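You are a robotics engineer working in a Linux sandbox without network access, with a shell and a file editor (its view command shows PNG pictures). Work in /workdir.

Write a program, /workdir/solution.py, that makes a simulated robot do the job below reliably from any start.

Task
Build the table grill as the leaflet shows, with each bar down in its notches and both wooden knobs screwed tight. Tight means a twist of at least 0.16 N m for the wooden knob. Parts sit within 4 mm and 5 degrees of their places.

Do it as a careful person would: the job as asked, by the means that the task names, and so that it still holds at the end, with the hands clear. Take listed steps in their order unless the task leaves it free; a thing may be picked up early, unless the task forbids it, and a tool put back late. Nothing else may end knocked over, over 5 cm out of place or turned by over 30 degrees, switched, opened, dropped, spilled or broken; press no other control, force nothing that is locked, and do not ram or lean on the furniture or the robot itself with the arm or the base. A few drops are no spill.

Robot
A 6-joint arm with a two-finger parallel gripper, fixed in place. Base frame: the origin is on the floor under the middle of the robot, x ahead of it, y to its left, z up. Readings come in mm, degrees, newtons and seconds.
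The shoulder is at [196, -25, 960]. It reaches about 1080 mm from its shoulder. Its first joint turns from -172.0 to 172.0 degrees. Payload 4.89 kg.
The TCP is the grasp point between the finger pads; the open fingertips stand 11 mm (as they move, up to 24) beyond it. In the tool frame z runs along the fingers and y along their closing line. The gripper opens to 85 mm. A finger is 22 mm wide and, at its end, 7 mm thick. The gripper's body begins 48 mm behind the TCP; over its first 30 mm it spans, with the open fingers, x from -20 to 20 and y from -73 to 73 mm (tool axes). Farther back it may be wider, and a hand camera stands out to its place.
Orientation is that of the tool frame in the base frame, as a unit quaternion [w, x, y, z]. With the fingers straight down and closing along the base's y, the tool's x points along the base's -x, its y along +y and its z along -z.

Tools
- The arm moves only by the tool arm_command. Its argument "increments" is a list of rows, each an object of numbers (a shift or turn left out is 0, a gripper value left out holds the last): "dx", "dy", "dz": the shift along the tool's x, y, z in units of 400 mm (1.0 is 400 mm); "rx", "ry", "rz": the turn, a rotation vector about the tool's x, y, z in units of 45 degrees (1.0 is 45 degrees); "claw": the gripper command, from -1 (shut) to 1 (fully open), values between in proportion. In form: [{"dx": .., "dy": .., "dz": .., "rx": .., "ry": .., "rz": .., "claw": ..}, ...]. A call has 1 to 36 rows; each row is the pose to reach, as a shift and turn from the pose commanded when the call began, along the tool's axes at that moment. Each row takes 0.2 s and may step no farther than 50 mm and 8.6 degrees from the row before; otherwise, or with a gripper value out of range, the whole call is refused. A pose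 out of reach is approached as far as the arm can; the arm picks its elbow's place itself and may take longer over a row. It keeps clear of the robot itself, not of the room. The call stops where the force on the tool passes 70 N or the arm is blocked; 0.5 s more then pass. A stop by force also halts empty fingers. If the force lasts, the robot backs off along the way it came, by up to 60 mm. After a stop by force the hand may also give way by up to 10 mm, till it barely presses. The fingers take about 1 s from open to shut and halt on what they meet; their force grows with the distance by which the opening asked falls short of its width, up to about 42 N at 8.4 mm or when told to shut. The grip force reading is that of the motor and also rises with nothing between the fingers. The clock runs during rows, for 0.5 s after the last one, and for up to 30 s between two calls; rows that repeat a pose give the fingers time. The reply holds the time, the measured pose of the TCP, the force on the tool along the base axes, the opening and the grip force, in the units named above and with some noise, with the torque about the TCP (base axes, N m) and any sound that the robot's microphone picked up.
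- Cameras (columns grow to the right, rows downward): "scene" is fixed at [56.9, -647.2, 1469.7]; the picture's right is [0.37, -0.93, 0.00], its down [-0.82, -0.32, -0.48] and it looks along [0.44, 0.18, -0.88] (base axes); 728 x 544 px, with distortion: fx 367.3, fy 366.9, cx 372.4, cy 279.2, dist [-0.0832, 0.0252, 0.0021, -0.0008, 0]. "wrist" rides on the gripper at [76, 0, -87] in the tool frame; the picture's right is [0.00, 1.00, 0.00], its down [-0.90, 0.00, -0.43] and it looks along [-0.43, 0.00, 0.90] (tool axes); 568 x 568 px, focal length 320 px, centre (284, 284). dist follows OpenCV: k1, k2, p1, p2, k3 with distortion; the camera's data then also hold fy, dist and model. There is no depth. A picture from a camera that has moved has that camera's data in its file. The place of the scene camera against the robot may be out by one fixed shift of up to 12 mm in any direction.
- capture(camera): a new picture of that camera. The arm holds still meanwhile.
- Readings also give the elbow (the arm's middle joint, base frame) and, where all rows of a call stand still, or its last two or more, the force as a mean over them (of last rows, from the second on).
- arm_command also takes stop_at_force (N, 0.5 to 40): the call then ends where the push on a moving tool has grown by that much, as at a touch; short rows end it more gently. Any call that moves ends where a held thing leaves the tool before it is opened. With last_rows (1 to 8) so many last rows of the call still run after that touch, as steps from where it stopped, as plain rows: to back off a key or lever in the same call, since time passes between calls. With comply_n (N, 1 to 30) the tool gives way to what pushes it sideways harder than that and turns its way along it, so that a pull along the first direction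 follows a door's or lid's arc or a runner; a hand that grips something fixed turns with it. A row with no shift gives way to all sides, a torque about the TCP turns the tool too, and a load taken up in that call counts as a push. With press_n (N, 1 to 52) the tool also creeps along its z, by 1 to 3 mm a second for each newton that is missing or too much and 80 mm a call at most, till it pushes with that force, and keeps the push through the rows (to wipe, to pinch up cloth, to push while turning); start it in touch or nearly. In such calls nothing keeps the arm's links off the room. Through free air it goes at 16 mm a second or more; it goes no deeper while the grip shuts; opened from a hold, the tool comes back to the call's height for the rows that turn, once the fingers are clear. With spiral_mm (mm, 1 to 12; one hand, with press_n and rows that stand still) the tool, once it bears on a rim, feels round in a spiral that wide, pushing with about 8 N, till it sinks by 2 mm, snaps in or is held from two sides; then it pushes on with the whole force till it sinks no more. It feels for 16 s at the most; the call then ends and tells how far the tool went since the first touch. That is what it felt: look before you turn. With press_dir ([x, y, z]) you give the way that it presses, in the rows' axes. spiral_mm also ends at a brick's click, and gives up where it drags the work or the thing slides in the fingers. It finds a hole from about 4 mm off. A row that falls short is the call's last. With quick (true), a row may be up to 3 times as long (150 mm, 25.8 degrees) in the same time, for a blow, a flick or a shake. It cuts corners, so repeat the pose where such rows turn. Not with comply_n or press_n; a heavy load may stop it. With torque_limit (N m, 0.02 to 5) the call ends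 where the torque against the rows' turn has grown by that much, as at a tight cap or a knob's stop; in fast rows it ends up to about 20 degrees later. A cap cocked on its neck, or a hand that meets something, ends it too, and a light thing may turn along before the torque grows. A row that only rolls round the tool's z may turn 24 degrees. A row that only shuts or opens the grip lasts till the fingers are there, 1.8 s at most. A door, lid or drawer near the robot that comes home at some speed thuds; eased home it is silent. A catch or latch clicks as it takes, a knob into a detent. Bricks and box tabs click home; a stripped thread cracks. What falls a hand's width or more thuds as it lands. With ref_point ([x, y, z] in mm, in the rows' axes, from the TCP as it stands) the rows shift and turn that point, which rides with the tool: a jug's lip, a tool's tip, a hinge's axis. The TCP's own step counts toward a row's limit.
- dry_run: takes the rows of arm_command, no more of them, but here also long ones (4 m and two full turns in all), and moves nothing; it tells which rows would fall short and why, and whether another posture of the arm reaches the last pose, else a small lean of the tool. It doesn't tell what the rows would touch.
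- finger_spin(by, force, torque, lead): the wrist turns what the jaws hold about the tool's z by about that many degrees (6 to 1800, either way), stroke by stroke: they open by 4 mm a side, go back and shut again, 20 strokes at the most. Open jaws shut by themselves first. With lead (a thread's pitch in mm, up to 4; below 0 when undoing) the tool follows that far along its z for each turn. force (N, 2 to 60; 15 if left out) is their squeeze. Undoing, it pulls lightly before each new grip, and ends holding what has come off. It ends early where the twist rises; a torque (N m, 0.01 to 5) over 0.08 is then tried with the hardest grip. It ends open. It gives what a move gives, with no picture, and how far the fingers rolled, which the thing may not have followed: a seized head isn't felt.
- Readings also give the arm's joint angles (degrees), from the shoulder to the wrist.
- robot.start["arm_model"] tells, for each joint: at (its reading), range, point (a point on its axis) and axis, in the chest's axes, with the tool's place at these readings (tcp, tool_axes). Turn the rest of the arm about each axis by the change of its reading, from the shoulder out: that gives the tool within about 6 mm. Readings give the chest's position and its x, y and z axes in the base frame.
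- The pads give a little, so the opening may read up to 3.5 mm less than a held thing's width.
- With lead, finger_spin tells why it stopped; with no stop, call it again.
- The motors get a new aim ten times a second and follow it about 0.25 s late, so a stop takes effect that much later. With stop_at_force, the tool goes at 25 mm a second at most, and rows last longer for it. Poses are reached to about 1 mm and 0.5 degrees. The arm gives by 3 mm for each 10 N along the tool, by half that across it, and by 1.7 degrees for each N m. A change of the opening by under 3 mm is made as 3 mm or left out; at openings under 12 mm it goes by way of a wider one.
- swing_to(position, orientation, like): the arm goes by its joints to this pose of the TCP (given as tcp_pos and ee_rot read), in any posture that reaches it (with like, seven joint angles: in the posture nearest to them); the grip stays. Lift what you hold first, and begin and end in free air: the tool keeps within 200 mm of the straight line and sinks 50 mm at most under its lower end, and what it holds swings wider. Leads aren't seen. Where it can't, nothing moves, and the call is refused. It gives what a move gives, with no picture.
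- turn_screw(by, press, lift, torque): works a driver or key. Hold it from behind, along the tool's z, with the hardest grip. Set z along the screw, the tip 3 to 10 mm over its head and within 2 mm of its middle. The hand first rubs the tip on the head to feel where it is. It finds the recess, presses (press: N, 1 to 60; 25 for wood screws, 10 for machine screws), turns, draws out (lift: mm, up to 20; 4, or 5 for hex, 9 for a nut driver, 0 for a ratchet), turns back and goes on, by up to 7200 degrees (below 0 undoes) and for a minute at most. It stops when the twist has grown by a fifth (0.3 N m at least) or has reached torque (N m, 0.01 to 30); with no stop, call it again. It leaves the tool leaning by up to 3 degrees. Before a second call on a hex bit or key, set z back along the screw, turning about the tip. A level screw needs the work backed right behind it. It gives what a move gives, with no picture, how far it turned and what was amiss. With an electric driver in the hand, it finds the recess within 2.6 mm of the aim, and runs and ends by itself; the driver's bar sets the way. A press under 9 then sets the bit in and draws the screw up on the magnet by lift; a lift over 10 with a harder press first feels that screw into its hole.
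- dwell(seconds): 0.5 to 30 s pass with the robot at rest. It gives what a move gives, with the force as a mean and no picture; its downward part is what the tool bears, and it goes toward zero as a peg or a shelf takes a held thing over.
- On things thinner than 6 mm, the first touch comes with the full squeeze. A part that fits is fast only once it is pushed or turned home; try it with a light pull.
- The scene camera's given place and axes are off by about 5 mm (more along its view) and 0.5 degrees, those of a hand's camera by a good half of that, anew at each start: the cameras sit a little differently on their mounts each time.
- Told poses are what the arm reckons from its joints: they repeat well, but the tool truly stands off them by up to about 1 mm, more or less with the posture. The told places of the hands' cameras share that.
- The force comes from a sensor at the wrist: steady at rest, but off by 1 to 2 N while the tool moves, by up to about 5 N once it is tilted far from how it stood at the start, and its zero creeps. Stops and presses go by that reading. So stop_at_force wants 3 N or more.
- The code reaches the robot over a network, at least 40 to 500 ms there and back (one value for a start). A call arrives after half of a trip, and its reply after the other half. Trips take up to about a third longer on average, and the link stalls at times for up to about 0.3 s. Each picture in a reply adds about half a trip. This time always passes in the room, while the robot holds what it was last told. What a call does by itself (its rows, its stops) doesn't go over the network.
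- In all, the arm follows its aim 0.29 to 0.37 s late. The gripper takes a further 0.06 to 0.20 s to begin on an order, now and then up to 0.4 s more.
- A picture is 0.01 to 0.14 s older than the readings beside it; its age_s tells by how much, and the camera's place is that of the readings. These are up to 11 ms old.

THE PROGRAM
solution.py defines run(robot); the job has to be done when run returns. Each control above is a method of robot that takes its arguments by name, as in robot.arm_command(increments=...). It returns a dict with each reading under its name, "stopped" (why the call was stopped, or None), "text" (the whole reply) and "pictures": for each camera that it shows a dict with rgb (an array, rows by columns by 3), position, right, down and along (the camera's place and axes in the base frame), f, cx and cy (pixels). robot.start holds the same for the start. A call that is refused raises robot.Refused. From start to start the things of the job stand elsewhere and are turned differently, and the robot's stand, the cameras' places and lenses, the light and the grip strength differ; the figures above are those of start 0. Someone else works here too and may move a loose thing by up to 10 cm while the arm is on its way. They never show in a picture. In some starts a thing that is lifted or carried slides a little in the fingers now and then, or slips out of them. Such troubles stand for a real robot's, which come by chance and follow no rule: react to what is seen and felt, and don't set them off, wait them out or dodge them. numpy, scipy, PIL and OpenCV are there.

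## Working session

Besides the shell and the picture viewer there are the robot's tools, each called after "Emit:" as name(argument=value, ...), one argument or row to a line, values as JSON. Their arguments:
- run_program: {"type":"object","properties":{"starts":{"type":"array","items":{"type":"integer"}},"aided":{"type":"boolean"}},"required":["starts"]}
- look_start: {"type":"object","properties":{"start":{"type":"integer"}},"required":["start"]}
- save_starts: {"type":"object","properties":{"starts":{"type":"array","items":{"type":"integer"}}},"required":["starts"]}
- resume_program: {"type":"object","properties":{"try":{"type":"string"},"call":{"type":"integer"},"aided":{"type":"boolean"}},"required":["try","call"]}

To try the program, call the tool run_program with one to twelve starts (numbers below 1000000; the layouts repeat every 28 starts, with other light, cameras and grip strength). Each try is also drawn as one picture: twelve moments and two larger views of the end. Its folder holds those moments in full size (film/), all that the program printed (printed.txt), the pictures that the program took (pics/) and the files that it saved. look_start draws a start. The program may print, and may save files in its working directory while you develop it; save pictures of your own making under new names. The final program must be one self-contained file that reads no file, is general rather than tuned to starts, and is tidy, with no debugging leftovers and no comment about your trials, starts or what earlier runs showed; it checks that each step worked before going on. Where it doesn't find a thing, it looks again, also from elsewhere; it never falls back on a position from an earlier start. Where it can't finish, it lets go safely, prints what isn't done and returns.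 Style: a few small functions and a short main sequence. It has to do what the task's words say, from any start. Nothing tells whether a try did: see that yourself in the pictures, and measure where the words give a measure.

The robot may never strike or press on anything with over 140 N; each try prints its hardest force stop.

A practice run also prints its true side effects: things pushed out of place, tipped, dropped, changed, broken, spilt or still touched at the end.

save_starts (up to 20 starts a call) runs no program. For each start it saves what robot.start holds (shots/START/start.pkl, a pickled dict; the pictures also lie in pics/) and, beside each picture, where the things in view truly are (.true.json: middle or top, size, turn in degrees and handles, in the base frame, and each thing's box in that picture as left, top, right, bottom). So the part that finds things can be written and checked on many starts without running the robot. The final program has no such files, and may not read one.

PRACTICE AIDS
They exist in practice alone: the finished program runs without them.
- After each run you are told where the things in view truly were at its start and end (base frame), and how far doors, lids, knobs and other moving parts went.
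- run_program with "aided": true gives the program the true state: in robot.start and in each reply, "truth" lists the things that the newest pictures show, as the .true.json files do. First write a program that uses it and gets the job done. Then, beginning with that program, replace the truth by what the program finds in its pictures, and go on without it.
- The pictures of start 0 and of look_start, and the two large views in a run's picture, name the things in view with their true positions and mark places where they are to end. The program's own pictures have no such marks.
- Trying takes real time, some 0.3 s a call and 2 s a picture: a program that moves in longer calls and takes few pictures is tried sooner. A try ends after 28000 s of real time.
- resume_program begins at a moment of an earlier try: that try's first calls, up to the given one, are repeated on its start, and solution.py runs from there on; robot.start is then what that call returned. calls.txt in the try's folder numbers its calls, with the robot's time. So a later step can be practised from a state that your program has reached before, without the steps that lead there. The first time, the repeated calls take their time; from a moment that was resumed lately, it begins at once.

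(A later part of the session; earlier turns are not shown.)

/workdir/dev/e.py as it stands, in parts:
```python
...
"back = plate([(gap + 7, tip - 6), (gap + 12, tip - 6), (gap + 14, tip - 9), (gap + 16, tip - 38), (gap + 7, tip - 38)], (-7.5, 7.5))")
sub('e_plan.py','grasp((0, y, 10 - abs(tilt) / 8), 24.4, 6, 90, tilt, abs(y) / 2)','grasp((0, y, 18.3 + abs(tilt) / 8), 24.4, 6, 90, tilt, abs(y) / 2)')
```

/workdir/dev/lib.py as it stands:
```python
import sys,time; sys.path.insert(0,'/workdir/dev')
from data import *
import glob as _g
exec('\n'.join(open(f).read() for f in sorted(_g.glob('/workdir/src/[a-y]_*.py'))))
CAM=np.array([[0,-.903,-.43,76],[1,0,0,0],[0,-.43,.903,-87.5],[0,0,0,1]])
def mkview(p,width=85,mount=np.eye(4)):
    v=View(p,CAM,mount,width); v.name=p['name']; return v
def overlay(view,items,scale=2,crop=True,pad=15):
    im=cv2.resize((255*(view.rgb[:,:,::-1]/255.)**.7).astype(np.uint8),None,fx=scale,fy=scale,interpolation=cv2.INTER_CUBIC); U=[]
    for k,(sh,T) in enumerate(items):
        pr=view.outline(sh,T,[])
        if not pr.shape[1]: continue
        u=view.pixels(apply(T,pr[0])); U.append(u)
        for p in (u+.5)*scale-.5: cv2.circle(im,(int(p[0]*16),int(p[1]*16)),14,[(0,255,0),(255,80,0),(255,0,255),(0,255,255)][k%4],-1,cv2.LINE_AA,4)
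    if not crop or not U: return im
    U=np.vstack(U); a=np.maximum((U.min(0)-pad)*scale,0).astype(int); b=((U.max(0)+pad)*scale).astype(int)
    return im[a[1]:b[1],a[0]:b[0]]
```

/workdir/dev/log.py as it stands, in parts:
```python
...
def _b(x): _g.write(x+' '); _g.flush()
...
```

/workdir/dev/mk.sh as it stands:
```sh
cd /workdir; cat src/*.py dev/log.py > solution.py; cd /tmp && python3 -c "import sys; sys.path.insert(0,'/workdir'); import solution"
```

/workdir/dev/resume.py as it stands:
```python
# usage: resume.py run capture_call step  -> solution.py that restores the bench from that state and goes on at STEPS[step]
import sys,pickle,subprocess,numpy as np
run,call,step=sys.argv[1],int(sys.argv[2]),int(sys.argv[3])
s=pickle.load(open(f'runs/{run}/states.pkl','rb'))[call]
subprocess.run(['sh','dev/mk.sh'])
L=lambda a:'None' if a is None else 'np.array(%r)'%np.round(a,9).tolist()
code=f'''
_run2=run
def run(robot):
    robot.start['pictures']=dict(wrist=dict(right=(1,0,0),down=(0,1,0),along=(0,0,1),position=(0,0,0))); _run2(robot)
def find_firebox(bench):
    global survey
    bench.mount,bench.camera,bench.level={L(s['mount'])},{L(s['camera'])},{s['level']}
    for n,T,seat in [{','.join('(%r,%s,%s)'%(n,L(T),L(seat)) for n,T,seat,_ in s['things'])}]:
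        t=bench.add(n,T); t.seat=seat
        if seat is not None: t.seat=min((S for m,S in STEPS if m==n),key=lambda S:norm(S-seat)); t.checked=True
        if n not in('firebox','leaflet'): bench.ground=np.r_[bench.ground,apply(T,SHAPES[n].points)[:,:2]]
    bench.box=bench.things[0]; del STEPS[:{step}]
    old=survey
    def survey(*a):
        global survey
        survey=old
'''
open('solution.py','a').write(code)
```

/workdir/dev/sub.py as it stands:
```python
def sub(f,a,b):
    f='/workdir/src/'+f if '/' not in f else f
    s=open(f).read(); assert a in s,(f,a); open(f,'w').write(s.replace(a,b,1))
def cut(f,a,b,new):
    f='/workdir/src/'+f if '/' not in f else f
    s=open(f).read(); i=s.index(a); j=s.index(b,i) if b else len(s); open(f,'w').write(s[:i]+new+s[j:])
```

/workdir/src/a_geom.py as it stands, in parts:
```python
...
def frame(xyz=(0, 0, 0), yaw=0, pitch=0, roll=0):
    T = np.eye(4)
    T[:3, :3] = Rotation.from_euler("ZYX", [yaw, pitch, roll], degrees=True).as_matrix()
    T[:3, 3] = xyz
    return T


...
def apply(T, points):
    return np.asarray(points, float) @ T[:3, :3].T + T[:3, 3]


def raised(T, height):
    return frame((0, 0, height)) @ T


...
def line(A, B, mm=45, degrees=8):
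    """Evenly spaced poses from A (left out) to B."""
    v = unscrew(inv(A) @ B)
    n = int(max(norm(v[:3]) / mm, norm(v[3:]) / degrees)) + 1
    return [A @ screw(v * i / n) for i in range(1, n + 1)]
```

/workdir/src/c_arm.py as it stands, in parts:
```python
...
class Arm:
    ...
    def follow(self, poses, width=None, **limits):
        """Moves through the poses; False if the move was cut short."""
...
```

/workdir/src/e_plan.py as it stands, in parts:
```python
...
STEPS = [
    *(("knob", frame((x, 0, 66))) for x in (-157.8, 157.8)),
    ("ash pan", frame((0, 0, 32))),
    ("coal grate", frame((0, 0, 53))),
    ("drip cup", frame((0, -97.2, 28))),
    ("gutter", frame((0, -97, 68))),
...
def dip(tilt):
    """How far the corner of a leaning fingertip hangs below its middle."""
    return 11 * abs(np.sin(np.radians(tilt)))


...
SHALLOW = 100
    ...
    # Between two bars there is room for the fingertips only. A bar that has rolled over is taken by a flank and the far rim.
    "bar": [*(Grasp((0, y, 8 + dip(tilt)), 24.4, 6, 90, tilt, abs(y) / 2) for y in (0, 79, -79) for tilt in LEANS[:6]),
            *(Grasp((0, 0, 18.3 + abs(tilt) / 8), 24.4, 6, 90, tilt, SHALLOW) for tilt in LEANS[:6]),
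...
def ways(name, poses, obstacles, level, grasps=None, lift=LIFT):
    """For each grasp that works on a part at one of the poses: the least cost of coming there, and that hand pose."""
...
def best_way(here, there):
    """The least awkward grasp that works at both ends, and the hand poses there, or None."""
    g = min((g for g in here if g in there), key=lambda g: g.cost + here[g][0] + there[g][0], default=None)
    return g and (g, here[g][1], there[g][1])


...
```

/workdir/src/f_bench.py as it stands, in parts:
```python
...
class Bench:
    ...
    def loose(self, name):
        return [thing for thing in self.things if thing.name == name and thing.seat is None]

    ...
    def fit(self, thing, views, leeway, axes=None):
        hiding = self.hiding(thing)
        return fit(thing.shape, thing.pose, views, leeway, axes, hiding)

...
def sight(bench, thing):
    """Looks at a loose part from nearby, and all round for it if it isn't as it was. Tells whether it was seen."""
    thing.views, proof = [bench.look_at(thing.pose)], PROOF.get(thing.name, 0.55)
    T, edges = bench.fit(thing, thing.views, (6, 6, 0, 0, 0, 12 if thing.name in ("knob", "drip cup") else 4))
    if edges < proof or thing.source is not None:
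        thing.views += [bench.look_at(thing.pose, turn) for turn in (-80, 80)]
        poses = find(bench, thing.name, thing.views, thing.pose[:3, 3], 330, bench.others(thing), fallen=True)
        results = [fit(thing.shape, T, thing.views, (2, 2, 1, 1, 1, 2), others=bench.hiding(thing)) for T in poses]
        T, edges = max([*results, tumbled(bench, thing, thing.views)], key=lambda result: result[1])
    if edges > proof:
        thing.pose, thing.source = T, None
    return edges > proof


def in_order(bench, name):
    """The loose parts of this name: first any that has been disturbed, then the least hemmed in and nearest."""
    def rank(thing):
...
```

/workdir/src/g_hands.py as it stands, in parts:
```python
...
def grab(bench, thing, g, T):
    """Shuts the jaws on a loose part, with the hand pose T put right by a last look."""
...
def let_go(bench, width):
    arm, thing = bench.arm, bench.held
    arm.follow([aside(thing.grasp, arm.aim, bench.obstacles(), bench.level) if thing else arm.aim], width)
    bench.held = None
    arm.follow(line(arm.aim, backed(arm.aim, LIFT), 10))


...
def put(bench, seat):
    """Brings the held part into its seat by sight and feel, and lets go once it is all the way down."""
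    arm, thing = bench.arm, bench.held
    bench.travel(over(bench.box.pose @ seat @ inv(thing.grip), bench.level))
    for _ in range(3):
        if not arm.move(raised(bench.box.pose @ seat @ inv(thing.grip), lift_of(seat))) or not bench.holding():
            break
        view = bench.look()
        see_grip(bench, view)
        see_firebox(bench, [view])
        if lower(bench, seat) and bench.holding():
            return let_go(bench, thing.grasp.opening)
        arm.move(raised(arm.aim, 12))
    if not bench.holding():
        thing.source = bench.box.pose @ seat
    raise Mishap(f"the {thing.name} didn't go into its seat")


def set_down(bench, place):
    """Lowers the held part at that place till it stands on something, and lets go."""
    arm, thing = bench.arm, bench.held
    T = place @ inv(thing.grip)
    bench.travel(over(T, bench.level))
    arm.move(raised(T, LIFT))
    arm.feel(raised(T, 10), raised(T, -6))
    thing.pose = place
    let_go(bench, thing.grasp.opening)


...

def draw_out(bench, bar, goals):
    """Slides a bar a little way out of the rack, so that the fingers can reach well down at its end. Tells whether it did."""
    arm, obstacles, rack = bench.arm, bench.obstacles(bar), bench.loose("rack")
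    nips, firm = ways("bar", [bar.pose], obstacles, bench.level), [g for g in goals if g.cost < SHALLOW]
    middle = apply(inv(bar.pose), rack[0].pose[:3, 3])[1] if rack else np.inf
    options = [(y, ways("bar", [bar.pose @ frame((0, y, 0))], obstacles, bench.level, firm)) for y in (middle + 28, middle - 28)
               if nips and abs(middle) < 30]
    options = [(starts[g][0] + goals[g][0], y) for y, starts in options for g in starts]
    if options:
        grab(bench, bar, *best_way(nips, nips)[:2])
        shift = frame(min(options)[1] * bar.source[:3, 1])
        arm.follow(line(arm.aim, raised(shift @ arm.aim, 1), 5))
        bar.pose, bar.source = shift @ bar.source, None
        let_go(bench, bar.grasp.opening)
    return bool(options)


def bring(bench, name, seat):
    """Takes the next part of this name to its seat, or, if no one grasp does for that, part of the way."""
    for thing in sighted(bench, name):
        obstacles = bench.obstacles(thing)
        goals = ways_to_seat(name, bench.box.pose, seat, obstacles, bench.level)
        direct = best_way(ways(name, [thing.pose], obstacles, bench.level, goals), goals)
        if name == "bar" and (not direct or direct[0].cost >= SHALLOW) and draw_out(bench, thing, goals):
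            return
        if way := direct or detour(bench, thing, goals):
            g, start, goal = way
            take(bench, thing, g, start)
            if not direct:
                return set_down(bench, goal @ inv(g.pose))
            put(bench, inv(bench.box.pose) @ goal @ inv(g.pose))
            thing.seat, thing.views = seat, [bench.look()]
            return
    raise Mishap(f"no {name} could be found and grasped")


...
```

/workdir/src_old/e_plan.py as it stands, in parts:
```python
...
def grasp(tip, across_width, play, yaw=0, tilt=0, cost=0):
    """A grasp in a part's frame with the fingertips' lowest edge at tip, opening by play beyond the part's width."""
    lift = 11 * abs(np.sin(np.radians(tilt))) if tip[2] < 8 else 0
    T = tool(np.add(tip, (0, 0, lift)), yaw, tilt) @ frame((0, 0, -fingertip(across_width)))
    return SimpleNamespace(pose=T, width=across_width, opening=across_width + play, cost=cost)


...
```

Emit:
resume_program(
  try="025_start12",
  call=216,
  aided=true,
)

```text
start 12: the program ran to its end; ended at 1248 s after 186 calls; force stops 0; side effects: none; picture: runs/028_start12/film.png
truly, at the start (base frame, mm): grill firebox middle [715.0, 209.0, 793.0], turned -87.0 degrees; ash pan middle [603.0, 598.0, 759.0], turned 102.0 degrees; coal grate middle [864.0, 537.0, 760.0], turned 157.0 degrees; notched comb middle [522.0, 154.0, 781.0], turned -87.0 degrees; notched comb middle [560.0, 155.0, 781.0], turned -87.0 degrees; grill bar middle [840.0, -72.0, 791.0], turned -94.0 degrees; grill bar middle [837.0, -110.0, 791.0], turned -94.0 degrees; grill bar middle [834.0, -148.0, 791.0], turned -94.0 degrees; grill bar middle [831.0, -186.0, 791.0], turned -94.0 degrees; grill bar middle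 [829.0, -224.0, 791.0], turned -94.0 degrees; grill bar middle [826.0, -262.0, 791.0], turned -94.0 degrees; drip cup middle [863.0, 119.0, 765.0], turned 139.0 degrees; fat gutter middle [527.0, -126.0, 759.0], turned -83.0 degrees; wooden knob middle [683.0, -105.0, 766.0], turned -37.0 degrees; wooden knob middle [654.0, -226.0, 766.0], turned -126.0 degrees; comb stand middle [541.0, 154.0, 758.0], turned -87.0 degrees
truly, at the end (base frame, mm): grill firebox middle [714.0, 211.0, 793.0], turned -87.0 degrees; ash pan middle [738.0, 213.0, 791.0], turned 93.0 degrees; coal grate middle [737.0, 213.0, 813.0], turned 93.0 degrees; notched comb middle [788.0, 214.0, 839.0], turned 93.0 degrees; notched comb middle [689.0, 209.0, 834.0], turned 93.0 degrees; grill bar middle [735.0, 306.0, 853.0], turned -87.0 degrees; grill bar middle [736.0, 268.0, 853.0], turned -87.0 degrees; grill bar middle [862.0, -147.0, 791.0], turned -94.0 degrees; grill bar middle [846.0, -183.0, 791.0], turned -94.0 degrees; grill bar middle [843.0, -221.0, 791.0], turned -94.0 degrees; grill bar middle [840.0, -259.0, 791.0], turned -94.0 degrees; drip cup middle [642.0, 206.0, 793.0], turned 147.0 degrees; fat gutter middle [643.0, 206.0, 827.0], turned 93.0 degrees; wooden knob middle [731.0, 370.0, 839.0], turned 110.0 degrees; wooden knob middle [747.0, 54.0, 839.0], turned -128.0 degrees; bar rack middle [847.0, -165.0, 775.0], turned -94.0 degrees
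Setback: the hand met something above the bar
Setback: the hand met something above the bar
Setback: the hand met something above the bar
Setback: the hand met something above the bar
Setback: the hand met something above the bar
Setback: the hand met something above the bar
Setback: the hand met something above the bar
Setback: the hand met something above the bar
Setback: the hand met something above the bar
Setback: the hand met something above the bar
Not built in: bar, bar, bar, bar
```

```bash
cd /workdir && cat runs/028_start12/brief.txt | head -14; grep -E "arm_co|grasp|in hand|draw_out|sight" runs/028_start12/log.txt | cut -c1-130 | head -44
```

```text
0 bar: z30.9 
11 bar: !!18 the hand met something above the bar 
18 bar: TUM72 z101.5 
41 bar: TUM65 z31.8 
56 bar: !!63 the hand met something above the bar 
63 bar: TUM69 !!74 the hand met something above the bar 
74 bar: TUM70 z102.0 
97 bar: TUM66 z30.5 
112 bar: !!119 the hand met something above the bar 
119 bar: TUM70 !!130 the hand met something above the bar 
130 bar: TUM70 !!141 the hand met something above the bar 
141 bar: TUM69 !!152 the hand met something above the bar 
152 bar: TUM69 !!163 the hand met something above the bar 
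  3  806 sight bar True true[ 0.5 -0.8 -0.3] tilt0 cpu0
  3  806 draw_out bar 
  7  816     arm_co stop_a=5 [838.9 -71.5 822.2] F [0.6 0.5 0.6] Mz 0.01 w 30.7 
  8  817     arm_co [838.9 -71.8 822.4] F [ 0.2 -2.1  1.2] Mz 0.02 w 23.9 
 10  821     arm_co [867.  -73.6 823. ] F [-0.5  1.1  0.1] Mz 0.0 w 30.4 
 14  826 sight bar True true[ 1.1 -0.8 -1.7] tilt0 cpu0
 14  826   grasp 6 w24.4 lean 0 slant 0 q6 -9
 18  836     arm_co stop_a=5 [945.7 -79.7 820.4] F [-0.7  0.2  1.4] Mz 0.0 w 30.4 row 15: the force on the tool
 25  850 sight bar True true[ 1.1 -1.1 -0.7] tilt0 cpu7
 25  850   grasp 6 w24.4 lean 1 slant 1 q6 -9
 29  868     arm_co stop_a=5 [946.2 -79.5 812.4] F [-0.5  2.9  0.8] Mz -0.01 w 30.4 
 30  870     arm_co [946.1 -80.5 812.7] F [-1.  -1.8  0.4] Mz 0.03 w 23.9 
 34  877   in hand true [ 0.6 -0.4  0.5] 0
 35  881     arm_co stop_a=4 [811.7 311.1 887.7] F [-0.3 -0.2 -0.1] Mz 0.0 w 23.9 
 36  882     arm_co [811.7 311.2 887.7] F [-0.8  0.1  0.9] Mz 0.0 w 30.4 
 48  902 sight bar True true[ 0.8 -1.3 -1. ] tilt0 cpu7
 48  902 draw_out bar 
 52  919     arm_co stop_a=5 [ 850.4 -108.6  822.4] F [-0.3  0.3  0.2] Mz 0.02 w 30.7 
 53  921     arm_co [ 850.4 -109.   822.7] F [ 0.5 -1.6  1.2] Mz -0.05 w 23.9 
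 55  925     arm_co [ 810.  -104.7  824.2] F [0.  0.8 0. ] Mz 0.0 w 30.4 
 59  931 sight bar True true[ 0.4 -0.6 -2.5] tilt0 cpu0
 59  931   grasp 12 w24.4 lean 1 slant -0 q6 -16
 63  939     arm_co stop_a=5 [730.9 -97.9 816.6] F [-1.2  1.3  0.5] Mz 0.0 w 30.1 row 15: the force on the tool
 70  953 sight bar True true[ 0.3 -1.4 -0.8] tilt0 cpu7
 70  953   grasp 12 w24.4 lean 1 slant -1 q6 -15
 74  970     arm_co stop_a=5 [731.2 -98.7 817. ] F [-0.9  2.4  2.5] Mz -0.01 w 30.1 row 15: the force on the tool
 81  984 sight bar True true[ 0.5 -1.2 -1.1] tilt0 cpu7
 81  984   grasp 12 w24.4 lean 1 slant -0 q6 -16
 85 1002     arm_co stop_a=5 [730.8 -99.1 812.3] F [0.4 0.5 0.9] Mz 0.02 w 30.1 
 86 1004     arm_co [730.7 -99.4 812.5] F [ 0.4 -1.1  0.5] Mz -0.01 w 23.6 
 90 1010   in hand true [-0.7  0.3 -0.1] 0
 91 1014     arm_co stop_a=4 [655.5 266.5 879.6] F [-0.5  0.3 -1.1] Mz 0.0 w 23.6 
 92 1016     arm_co [655.5 266.6 879.7] F [-0.6  0.2  0. ] Mz 0.0 w 30.4 
104 1036 sight bar True true[ 0.5 -0.7 -0.8] tilt0 cpu7
104 1036 draw_out bar 
108 1054     arm_co stop_a=5 [ 821.  -143.1  822.5] F [0.3 0.5 0.1] Mz -0.01 w 30.7 
109 1055     arm_co [ 821.  -143.6  822.8] F [ 0.4 -1.1  1.3] Mz -0.02 w 23.9 
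111 1059     arm_co [ 861.9 -146.   823.4] F [-0.4  0.2  0.1] Mz 0.0 w 30.4 
115 1065 sight bar True true[ 1.1 -1.8 -1.4] tilt0 cpu0
115 1065   grasp 0 w24.4 lean 1 slant 0 q6 -16
119 1074     arm_co stop_a=5 [ 862.3 -143.1  816.2] F [0.4 1.3 0.6] Mz 0.02 w 30.7 row 14: the force on the tool
126 1088 sight bar True true[ 0.8 -1.1 -1.1] tilt0 cpu6
126 1088   grasp 0 w24.4 lean 1 slant -1 q6 -15
130 1103     arm_co stop_a=5 [ 861.6 -143.8  817.6] F [-0.2  0.9  0.7] Mz 0.0 w 30.4 row 14: the force on the tool
```

```bash
cd /workdir && export OMP_NUM_THREADS=1 OPENBLAS_NUM_THREADS=1 && cat > /tmp/e3.py <<'E'
import sys; sys.path.insert(0,'/workdir/dev')
from sub import *
cut('g_hands.py','def draw_out','def bring','''def draw_out(bench, bar, goals):
    """Moves a bar a little way out of its row, so that the fingers can reach well down at its end. Tells whether it did."""
    arm, obstacles = bench.arm, bench.obstacles(bar)
    nips, firm = ways("bar", [bar.pose], obstacles, bench.level), [g for g in goals if g.cost < SHALLOW]
    row = [y for other in bench.loose("bar") for x, y, z in [apply(inv(bar.pose), other.pose[:3, 3])] if 20 < abs(x) < 130 and abs(y) < 45]
    options = [(start[0] + goals[g][0], y) for y in (np.median(row or [0]) + (28, -28) if nips and row else ())
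               for g, start in ways("bar", [bar.pose @ frame((0, y, 0))], obstacles, bench.level, firm).items()]
    if options:
        grab(bench, bar, *best_way(nips, nips)[:2])
        shift, up = frame(min(options)[1] * bar.source[:3, 1]), raised(arm.aim, 4)
        arm.follow([up, up, *line(up, shift @ up, 8), shift @ up, raised(shift @ up, -3)])
        bar.pose, bar.source = shift @ bar.source, None
        let_go(bench, bar.grasp.opening)
    return bool(options)


''')
sub('e_plan.py','8 + dip(tilt)), 24.4, 6, 90','8 + dip(tilt)), 24.4, 8, 90')
sub('f_bench.py','''        thing.pose, thing.source = T, None
''','''        thing.pose, thing.source = T, None
        for other in bench.loose(thing.name):
            if other is not thing and norm((other.pose - T)[:2, 3]) < 130:
                P, support = bench.fit(other, thing.views, (6, 6, 0, 0, 0, 4))
                other.pose = P if support > proof else other.pose
''')
E
python /tmp/e3.py; python dev/resume.py 025_start12 217 8
```

```text
(no output)
```

Emit:
resume_program(
  try="025_start12",
  call=216,
  aided=true,
)

```text
start 12: the program ran to its end; ended at 1117 s after 127 calls; force stops 0; side effects: none; picture: runs/029_start12/film.png
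truly, at the start (base frame, mm): grill firebox middle [715.0, 209.0, 793.0], turned -87.0 degrees; ash pan middle [603.0, 598.0, 759.0], turned 102.0 degrees; coal grate middle [864.0, 537.0, 760.0], turned 157.0 degrees; notched comb middle [522.0, 154.0, 781.0], turned -87.0 degrees; notched comb middle [560.0, 155.0, 781.0], turned -87.0 degrees; grill bar middle [840.0, -72.0, 791.0], turned -94.0 degrees; grill bar middle [837.0, -110.0, 791.0], turned -94.0 degrees; grill bar middle [834.0, -148.0, 791.0], turned -94.0 degrees; grill bar middle [831.0, -186.0, 791.0], turned -94.0 degrees; grill bar middle [829.0, -224.0, 791.0], turned -94.0 degrees; grill bar middle [826.0, -262.0, 791.0], turned -94.0 degrees; drip cup middle [863.0, 119.0, 765.0], turned 139.0 degrees; fat gutter middle [527.0, -126.0, 759.0], turned -83.0 degrees; wooden knob middle [683.0, -105.0, 766.0], turned -37.0 degrees; wooden knob middle [654.0, -226.0, 766.0], turned -126.0 degrees; comb stand middle [541.0, 154.0, 758.0], turned -87.0 degrees
truly, at the end (base frame, mm): grill firebox middle [714.0, 211.0, 793.0], turned -87.0 degrees; ash pan middle [738.0, 213.0, 791.0], turned 93.0 degrees; coal grate middle [737.0, 213.0, 813.0], turned 93.0 degrees; notched comb middle [788.0, 214.0, 839.0], turned 93.0 degrees; notched comb middle [689.0, 209.0, 834.0], turned 93.0 degrees; grill bar middle [821.0, -101.0, 805.0], turned 87.0 degrees; grill bar middle [835.0, -105.0, 791.0], turned -93.0 degrees; grill bar middle [832.0, -143.0, 791.0], turned -93.0 degrees; grill bar middle [830.0, -181.0, 791.0], turned -93.0 degrees; grill bar middle [829.0, -219.0, 791.0], turned -93.0 degrees; grill bar middle [839.0, -258.0, 791.0], turned -93.0 degrees; drip cup middle [642.0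, 206.0, 793.0], turned 147.0 degrees; fat gutter middle [643.0, 206.0, 827.0], turned 93.0 degrees; wooden knob middle [731.0, 370.0, 839.0], turned 110.0 degrees; wooden knob middle [747.0, 54.0, 839.0], turned -128.0 degrees; bar rack middle [832.0, -162.0, 775.0], turned -93.0 degrees
Setback: the jaws missed the bar
Setback: the jaws missed the bar
Setback: the bar has moved
Setback: the jaws missed the bar
Setback: the jaws missed the bar
Not built in: bar, bar, bar, bar, bar, bar
```

```bash
cd /workdir && cat runs/029_start12/brief.txt | head -14; grep -E "arm_co|grasp|in hand|draw_out|sight" runs/029_start12/log.txt | cut -c1-130 | head -16
```

```text
0 bar: z35.8 
11 bar: !!19 the jaws missed the bar 
19 bar: TUM71 z33.7 
36 bar: !!44 the jaws missed the bar 
44 bar: TUM37 unseen z34.6 
63 bar: TUM36 !!73 the bar has moved 
73 bar: TUM47 unseen !!87 the jaws missed the bar 
87 bar: TUM48 unseen TUM72 z35.1 
110 bar: TUM53 DETOUR !!124 the jaws missed the bar 
END 127 t1117 cpu54
   3  806 sight bar True true[ 0.4 -0.8 -0.3] tilt0 cpu0
  3  806 draw_out bar 
  7  816     arm_co stop_a=5 [839.2 -71.3 822. ] F [0.1 0.4 0.6] Mz 0.01 w 30.7 
  8  818     arm_co [839.2 -71.7 822.2] F [ 0.3 -1.1  0.6] Mz 0.0 w 23.9 
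 10  822     arm_co [866.7 -73.4 828. ] F [-0.7  0.4 -0.5] Mz -0.01 w 30.4 
 14  828 sight bar True true[ 1.7 -0.6 -6.6] tilt0 cpu0
 14  828 draw_out bar 
 18  838     arm_co stop_a=5 [864.1 -71.4 826.8] F [-0.1  0.9  0.6] Mz 0.01 w 30.4 
 19  839     arm_co [864.1 -71.5 826.8] F [-0.3  1.1  0.5] Mz 0.0 w 0.0 
 19  839 !! MISHAP draw_out the jaws missed the bar
 20  842     arm_co [864.1 -71.6 826.8] F [-0.3  1.2  0.7] Mz 0.0 w 7.1 
 28  857 sight bar True true[ 1.2 -0.9 -0.8] tilt0 cpu7
 28  857 draw_out bar 
 32  875     arm_co stop_a=5 [864.1 -71.1 822.5] F [0.  0.4 0.4] Mz 0.0 w 30.7 
 33  876     arm_co [864.  -71.6 822.7] F [-0.4 -1.7  1.1] Mz -0.02 w 23.9 
 35  881     arm_co [824.7 -67.1 826. ] F [0.1 0.8 0. ] Mz 0.01 w 30.4 
```

```bash
cd /workdir && export OMP_NUM_THREADS=1 OPENBLAS_NUM_THREADS=1 && cat > /tmp/e3.py <<'E'
import sys; sys.path.insert(0,'/workdir/dev')
from sub import *
cut('g_hands.py','        grab(bench, bar, *best_way','    return bool(options)','''        shift = frame(min(options)[1] * bar.pose[:3, 1])
        place = shift @ bar.pose
        grab(bench, bar, *best_way(nips, nips)[:2])
        up = raised(arm.aim, 3)
        arm.follow([up, up, *line(up, shift @ up, 8), raised(shift @ up, -2)])
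        let_go(bench, bar.grasp.opening)
        bar.pose, bar.source = place, None
''')
sub('g_hands.py','''    thing.pose = place
    let_go(bench, thing.grasp.opening)
''','''    let_go(bench, thing.grasp.opening)
    thing.pose = place
''')
E
python /tmp/e3.py; python dev/resume.py 025_start12 217 8
```

```text
(no output)
```

Emit:
resume_program(
  try="025_start12",
  call=216,
  aided=true,
)

```text
start 12: the program ran to its end; ended at 1034 s after 107 calls; force stops 0; side effects: none; picture: runs/030_start12/film.png
truly, at the start (base frame, mm): grill firebox middle [715.0, 209.0, 793.0], turned -87.0 degrees; ash pan middle [603.0, 598.0, 759.0], turned 102.0 degrees; coal grate middle [864.0, 537.0, 760.0], turned 157.0 degrees; notched comb middle [522.0, 154.0, 781.0], turned -87.0 degrees; notched comb middle [560.0, 155.0, 781.0], turned -87.0 degrees; grill bar middle [840.0, -72.0, 791.0], turned -94.0 degrees; grill bar middle [837.0, -110.0, 791.0], turned -94.0 degrees; grill bar middle [834.0, -148.0, 791.0], turned -94.0 degrees; grill bar middle [831.0, -186.0, 791.0], turned -94.0 degrees; grill bar middle [829.0, -224.0, 791.0], turned -94.0 degrees; grill bar middle [826.0, -262.0, 791.0], turned -94.0 degrees; drip cup middle [863.0, 119.0, 765.0], turned 139.0 degrees; fat gutter middle [527.0, -126.0, 759.0], turned -83.0 degrees; wooden knob middle [683.0, -105.0, 766.0], turned -37.0 degrees; wooden knob middle [654.0, -226.0, 766.0], turned -126.0 degrees; comb stand middle [541.0, 154.0, 758.0], turned -87.0 degrees
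truly, at the end (base frame, mm): grill firebox middle [714.0, 211.0, 793.0], turned -87.0 degrees; ash pan middle [738.0, 213.0, 791.0], turned 93.0 degrees; coal grate middle [737.0, 213.0, 813.0], turned 93.0 degrees; notched comb middle [788.0, 214.0, 839.0], turned 93.0 degrees; notched comb middle [689.0, 209.0, 834.0], turned 93.0 degrees; grill bar middle [834.0, -64.0, 791.0], turned -94.0 degrees; grill bar middle [845.0, -103.0, 791.0], turned -94.0 degrees; grill bar middle [842.0, -140.0, 791.0], turned -94.0 degrees; grill bar middle [840.0, -178.0, 791.0], turned -94.0 degrees; grill bar middle [837.0, -216.0, 791.0], turned -94.0 degrees; grill bar middle [835.0, -254.0, 791.0], turned -94.0 degrees; drip cup middle [642.0, 206.0, 793.0], turned 147.0 degrees; fat gutter middle [643.0, 206.0, 827.0], turned 93.0 degrees; wooden knob middle [731.0, 370.0, 839.0], turned 110.0 degrees; wooden knob middle [747.0, 54.0, 839.0], turned -128.0 degrees; bar rack middle [841.0, -159.0, 775.0], turned -94.0 degrees
Setback: the hand met something above the bar
Setback: the hand met something above the bar
Setback: the hand met something above the bar
Setback: the hand met something above the bar
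Not built in: bar, bar, bar, bar, bar, bar
```

```bash
cd /workdir && cat runs/030_start12/brief.txt | head -24; grep -E "in hand|sight" runs/030_start12/log.txt | cut -c1-130 | head -20
```

```text
0 bar: z32.4 
11 bar: !!18 the hand met something above the bar 
18 bar: TUM72 z33.7 
33 bar: z34.3 
44 bar: z32.1 
55 bar: !!62 the hand met something above the bar 
62 bar: TUM76 !!73 the hand met something above the bar 
73 bar: TUM72 z32.5 
88 bar: z33.1 
99 bar: !!106 the hand met something above the bar 
END 107 t1034 cpu35
   3  806 sight bar True true[ 0.4 -0.8 -0.3] tilt0 cpu0
 14  827 sight bar True true[ 0.4 -1.7 -0.3] tilt0 cpu0
 25  851 sight bar True true[ 0.2 -2.  -1.2] tilt0 cpu6
 36  879 sight bar True true[ 0.9 -1.6 -1.1] tilt0 cpu0
 47  900 sight bar True true[ 0.3 -1.2 -1.2] tilt0 cpu0
 58  921 sight bar True true[ 0.1 -1.2 -1.1] tilt0 cpu0
 69  944 sight bar True true[ 0.4 -0.5 -1.2] tilt0 cpu7
 80  975 sight bar True true[ 0.2 -0.7 -0.7] tilt0 cpu7
 91 1004 sight bar True true[ 0.1 -0.5 -0.6] tilt0 cpu0
102 1024 sight bar True true[ 0.1 -1.6 -0.6] tilt0 cpu0
```

```bash
cd /workdir && export OMP_NUM_THREADS=1 OPENBLAS_NUM_THREADS=1 && grep -E "arm_co|grasp|fit bar" runs/030_start12/log.txt | cut -c1-130 | head -24; python dev/ov.py 1.2 2 030_start12:14:bar,rack:f 030_start12:17:bar:f
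```

```text
  3  806   fit bar 1 6 0.66 [ 0.2 -0.1  0.   0.   0.   0.1]  true[ 0.4 -0.8 -0.3] tilt0
  3  806   fit bar 1 6 0.71 [ 0.2 -0.5  0.  -0.   0.   0. ]  true[ 0.1 -0.9 -0.3] tilt0
  3  806   fit bar 1 6 0.70 [ 0.1 -0.1  0.  -0.   0.  -0. ]  true[ 0.3 -0.7 -0.3] tilt0
  3  806   fit bar 1 6 0.69 [ 0.2 -0.5  0.  -0.   0.  -0.1]  true[ 0.3 -0.7 -0.3] tilt0
  6  812   fit bar 1 4 0.83 [-0.2 -0.2  0.6  0.   0.  -0. ]  true[ 0.6 -0.6 -0.9] tilt0
  6  812   fit bar 2 4 0.76 [-0.2 -0.2  0.6 -0.   0.  -0. ]  true[ 0.6 -0.6 -0.8] tilt0
  7  816     arm_co stop_a=5 [838.9 -71.5 822.5] F [0.8 0.1 0.2] Mz 0.03 w 30.7 
  8  818     arm_co [838.9 -71.9 822.8] F [ 0.2 -2.   0.7] Mz 0.01 w 23.9 
 10  822     arm_co [866.7 -73.6 824.6] F [-0.9  0.6  0.3] Mz 0.01 w 30.4 
 14  827   fit bar 1 6 0.67 [-0.7  0.9  0.   0.   0.  -1.6]  true[ 0.4 -1.7 -0.3] tilt0
 14  827   fit bar 1 6 0.65 [ 2.7  1.2  0.  -0.  -0.  -1.6]  true[ 8.4 -2.1 -0.3] tilt0
 14  827   fit bar 1 6 0.55 [ 1.8  1.5  0.  -0.  -0.  -1.5]  true[11.5 -2.3 -0.3] tilt0
 14  827   fit bar 1 6 0.59 [ 8.6  0.7  0.  -0.   0.  -1.6]  true[ 3.7 -1.4 -0.3] tilt0
 14  827   grasp 6 w24.4 lean 0 slant 0 q6 -8
 17  833   fit bar 1 4 0.83 [-0.3 -0.3  0.5 -0.  -0.  -0. ]  true[ 0.7 -1.4 -0.8] tilt0
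 17  833   fit bar 2 4 0.75 [-0.2 -0.2  0.6 -0.   0.  -0.1]  true[ 0.7 -1.5 -0.8] tilt0
 18  837     arm_co stop_a=5 [945.5 -80.3 820.3] F [0.1 0.3 2. ] Mz 0.01 w 32.9 row 14: the force on the tool
 21  841   fit bar 1 6 0.66 [ 0.2 -0.1  0.   0.   0.  -0. ]  true[ 0.2 -1.6 -0.3] tilt0
 25  851   fit bar 3 2 0.72 [-0.   0.   0.7  0.  -0.  -0. ]  true[ 0.4 -1.8 -1. ] tilt0
 25  851   fit bar 3 6 0.76 [ 8.1 -0.6  0.   0.   0.   0. ]  true[ 0.2 -1.5 -0.3] tilt0
 25  851   fit bar 3 6 0.56 [ 6.4 -0.6  0.  -0.  -0.   0. ]  true[ 5.1 -1.7 -0.3] tilt0
 25  851   fit bar 3 6 0.74 [ 3.2  0.   0.  -0.  -0.   0.1]  true[ 0.5 -1.4 -0.3] tilt0
 28  864   fit bar 1 4 0.85 [-0.2 -0.2  0.1  0.   0.  -0. ]  true[ 0.4 -1.8 -1.3] tilt0
 28  864   fit bar 4 4 0.75 [-0.1 -0.1 -0.  -0.  -0.  -0. ]  true[ 0.4 -1.9 -1.1] tilt0
```

View /workdir/dev/t.png

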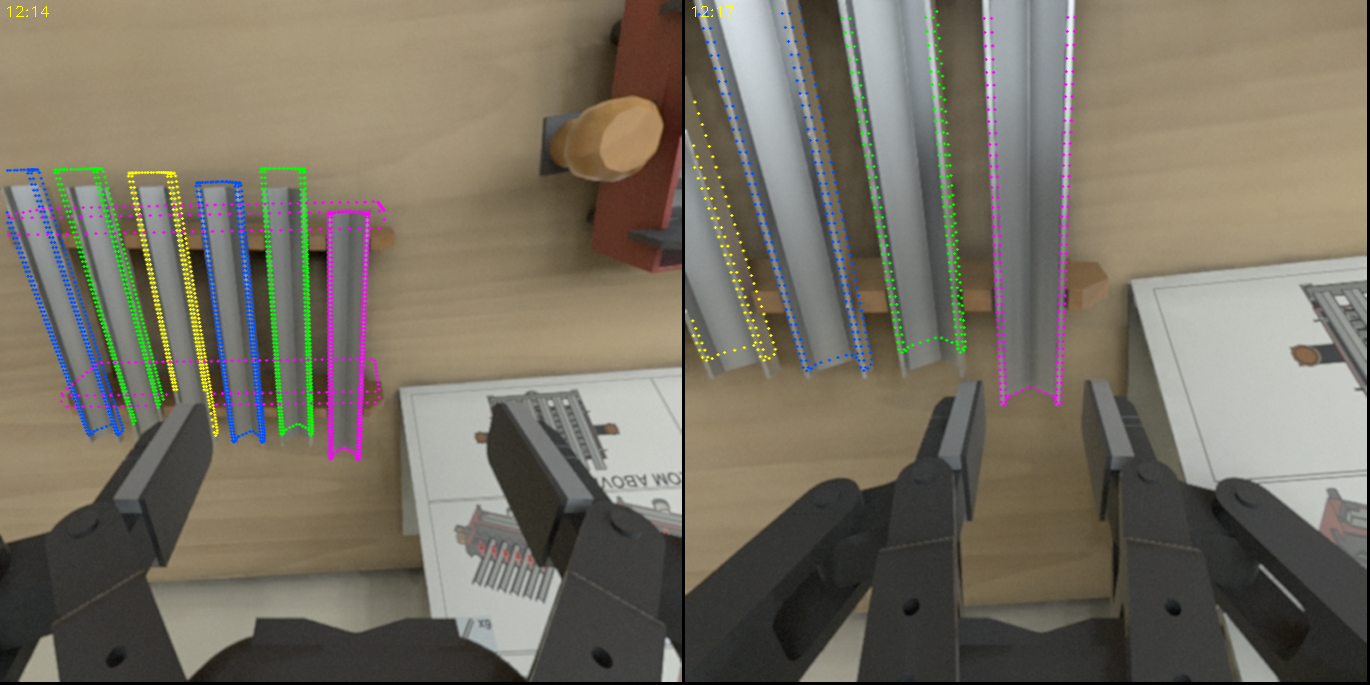

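```bash
cd /workdir && export OMP_NUM_THREADS=1 OPENBLAS_NUM_THREADS=1 && cat > /tmp/e3.py <<'E'
import sys; sys.path.insert(0,'/workdir/dev')
from sub import *
sub('g_hands.py','''        up = raised(arm.aim, 3)
        arm.follow([up, up, *line(up, shift @ up, 8), raised(shift @ up, -2)])
''','''        up = raised(arm.aim, 9)
        arm.follow([up, up, *line(up, shift @ up, 10), shift @ up, raised(shift @ up, -7)])
''')
sub('f_bench.py','bench.fit(other, thing.views, (6, 6, 0, 0, 0, 4))','bench.fit(other, thing.views, (12, 12, 0, 0, 0, 4))')
sub('f_bench.py','thing.views, (6, 6, 0, 0, 0, 12 if','thing.views, (10, 10, 0, 0, 0, 12 if')
E
python /tmp/e3.py; python dev/resume.py 025_start12 217 8
```

```text
(no output)
```

Emit:
resume_program(
  try="025_start12",
  call=216,
  aided=true,
)

```text
start 12: the program ran to its end; ended at 1116 s after 170 calls; force stops 0; side effects: none; picture: runs/031_start12/film.png
truly, at the start (base frame, mm): grill firebox middle [715.0, 209.0, 793.0], turned -87.0 degrees; ash pan middle [603.0, 598.0, 759.0], turned 102.0 degrees; coal grate middle [864.0, 537.0, 760.0], turned 157.0 degrees; notched comb middle [522.0, 154.0, 781.0], turned -87.0 degrees; notched comb middle [560.0, 155.0, 781.0], turned -87.0 degrees; grill bar middle [840.0, -72.0, 791.0], turned -94.0 degrees; grill bar middle [837.0, -110.0, 791.0], turned -94.0 degrees; grill bar middle [834.0, -148.0, 791.0], turned -94.0 degrees; grill bar middle [831.0, -186.0, 791.0], turned -94.0 degrees; grill bar middle [829.0, -224.0, 791.0], turned -94.0 degrees; grill bar middle [826.0, -262.0, 791.0], turned -94.0 degrees; drip cup middle [863.0, 119.0, 765.0], turned 139.0 degrees; fat gutter middle [527.0, -126.0, 759.0], turned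 -83.0 degrees; wooden knob middle [683.0, -105.0, 766.0], turned -37.0 degrees; wooden knob middle [654.0, -226.0, 766.0], turned -126.0 degrees; comb stand middle [541.0, 154.0, 758.0], turned -87.0 degrees
truly, at the end (base frame, mm): grill firebox middle [714.0, 211.0, 793.0], turned -87.0 degrees; ash pan middle [738.0, 213.0, 791.0], turned 93.0 degrees; coal grate middle [737.0, 213.0, 813.0], turned 93.0 degrees; notched comb middle [788.0, 214.0, 839.0], turned 93.0 degrees; notched comb middle [689.0, 209.0, 834.0], turned 93.0 degrees; grill bar middle [734.0, 306.0, 853.0], turned -87.0 degrees; grill bar middle [737.0, 268.0, 853.0], turned -87.0 degrees; grill bar middle [738.0, 230.0, 853.0], turned -87.0 degrees; grill bar middle [740.0, 192.0, 853.0], turned -87.0 degrees; grill bar middle [741.0, 154.0, 853.0], turned -87.0 degrees; grill bar middle [743.0, 116.0, 853.0], turned -87.0 degrees; drip cup middle [642.0, 206.0, 793.0], turned 147.0 degrees; fat gutter middle [643.0, 206.0, 827.0], turned 93.0 degrees; wooden knob middle [731.0, 370.0, 839.0], turned 110.0 degrees; wooden knob middle [747.0, 54.0, 839.0], turned -128.0 degrees; comb stand middle [541.0, 154.0, 758.0], turned -87.0 degrees
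The grill is built.
```

```bash
cd /workdir && cat runs/031_start12/brief.txt | head -24; grep -E "in hand" runs/031_start12/log.txt | cut -c1-130 | head -20
```

```text
0 bar: z32.0 
11 bar: z102.2 
30 bar: z32.6 
41 bar: z102.0 
60 bar: z32.3 
71 bar: z101.9 
90 bar: z31.8 
101 bar: z101.7 
120 bar: z31.9 
131 bar: z101.7 
150 bar: z101.8 
END 170 t1116 cpu24
  23  845   in hand true [-0.4 -0.1  0.1] 0
 53  899   in hand true [-0.6  0.2 -0.4] -1
 83  955   in hand true [-0.3 -0.7 -0. ] 0
113 1011   in hand true [-1.   0.3  0.2] 0
143 1066   in hand true [-0.9 -0.6  0.5] 0
162 1102   in hand true [ 0.1 -0.2  0.3] 0
```

```bash
cd /workdir && cat >> dev/log.py <<'E'
_at=attempt; _S.lost=0
def attempt(action,bench,*d):
    n=_S.n; ok=_at(action,bench,*d)
    _S.lost=_S.lost+1 if not ok and open('brief.txt').read().endswith('grasped ') else 0
    if _S.lost>=2: _b('ABORT'); _S.lost=0; STEPS.clear()
    return ok
E
sh dev/mk.sh
```

```text
(no output)
```

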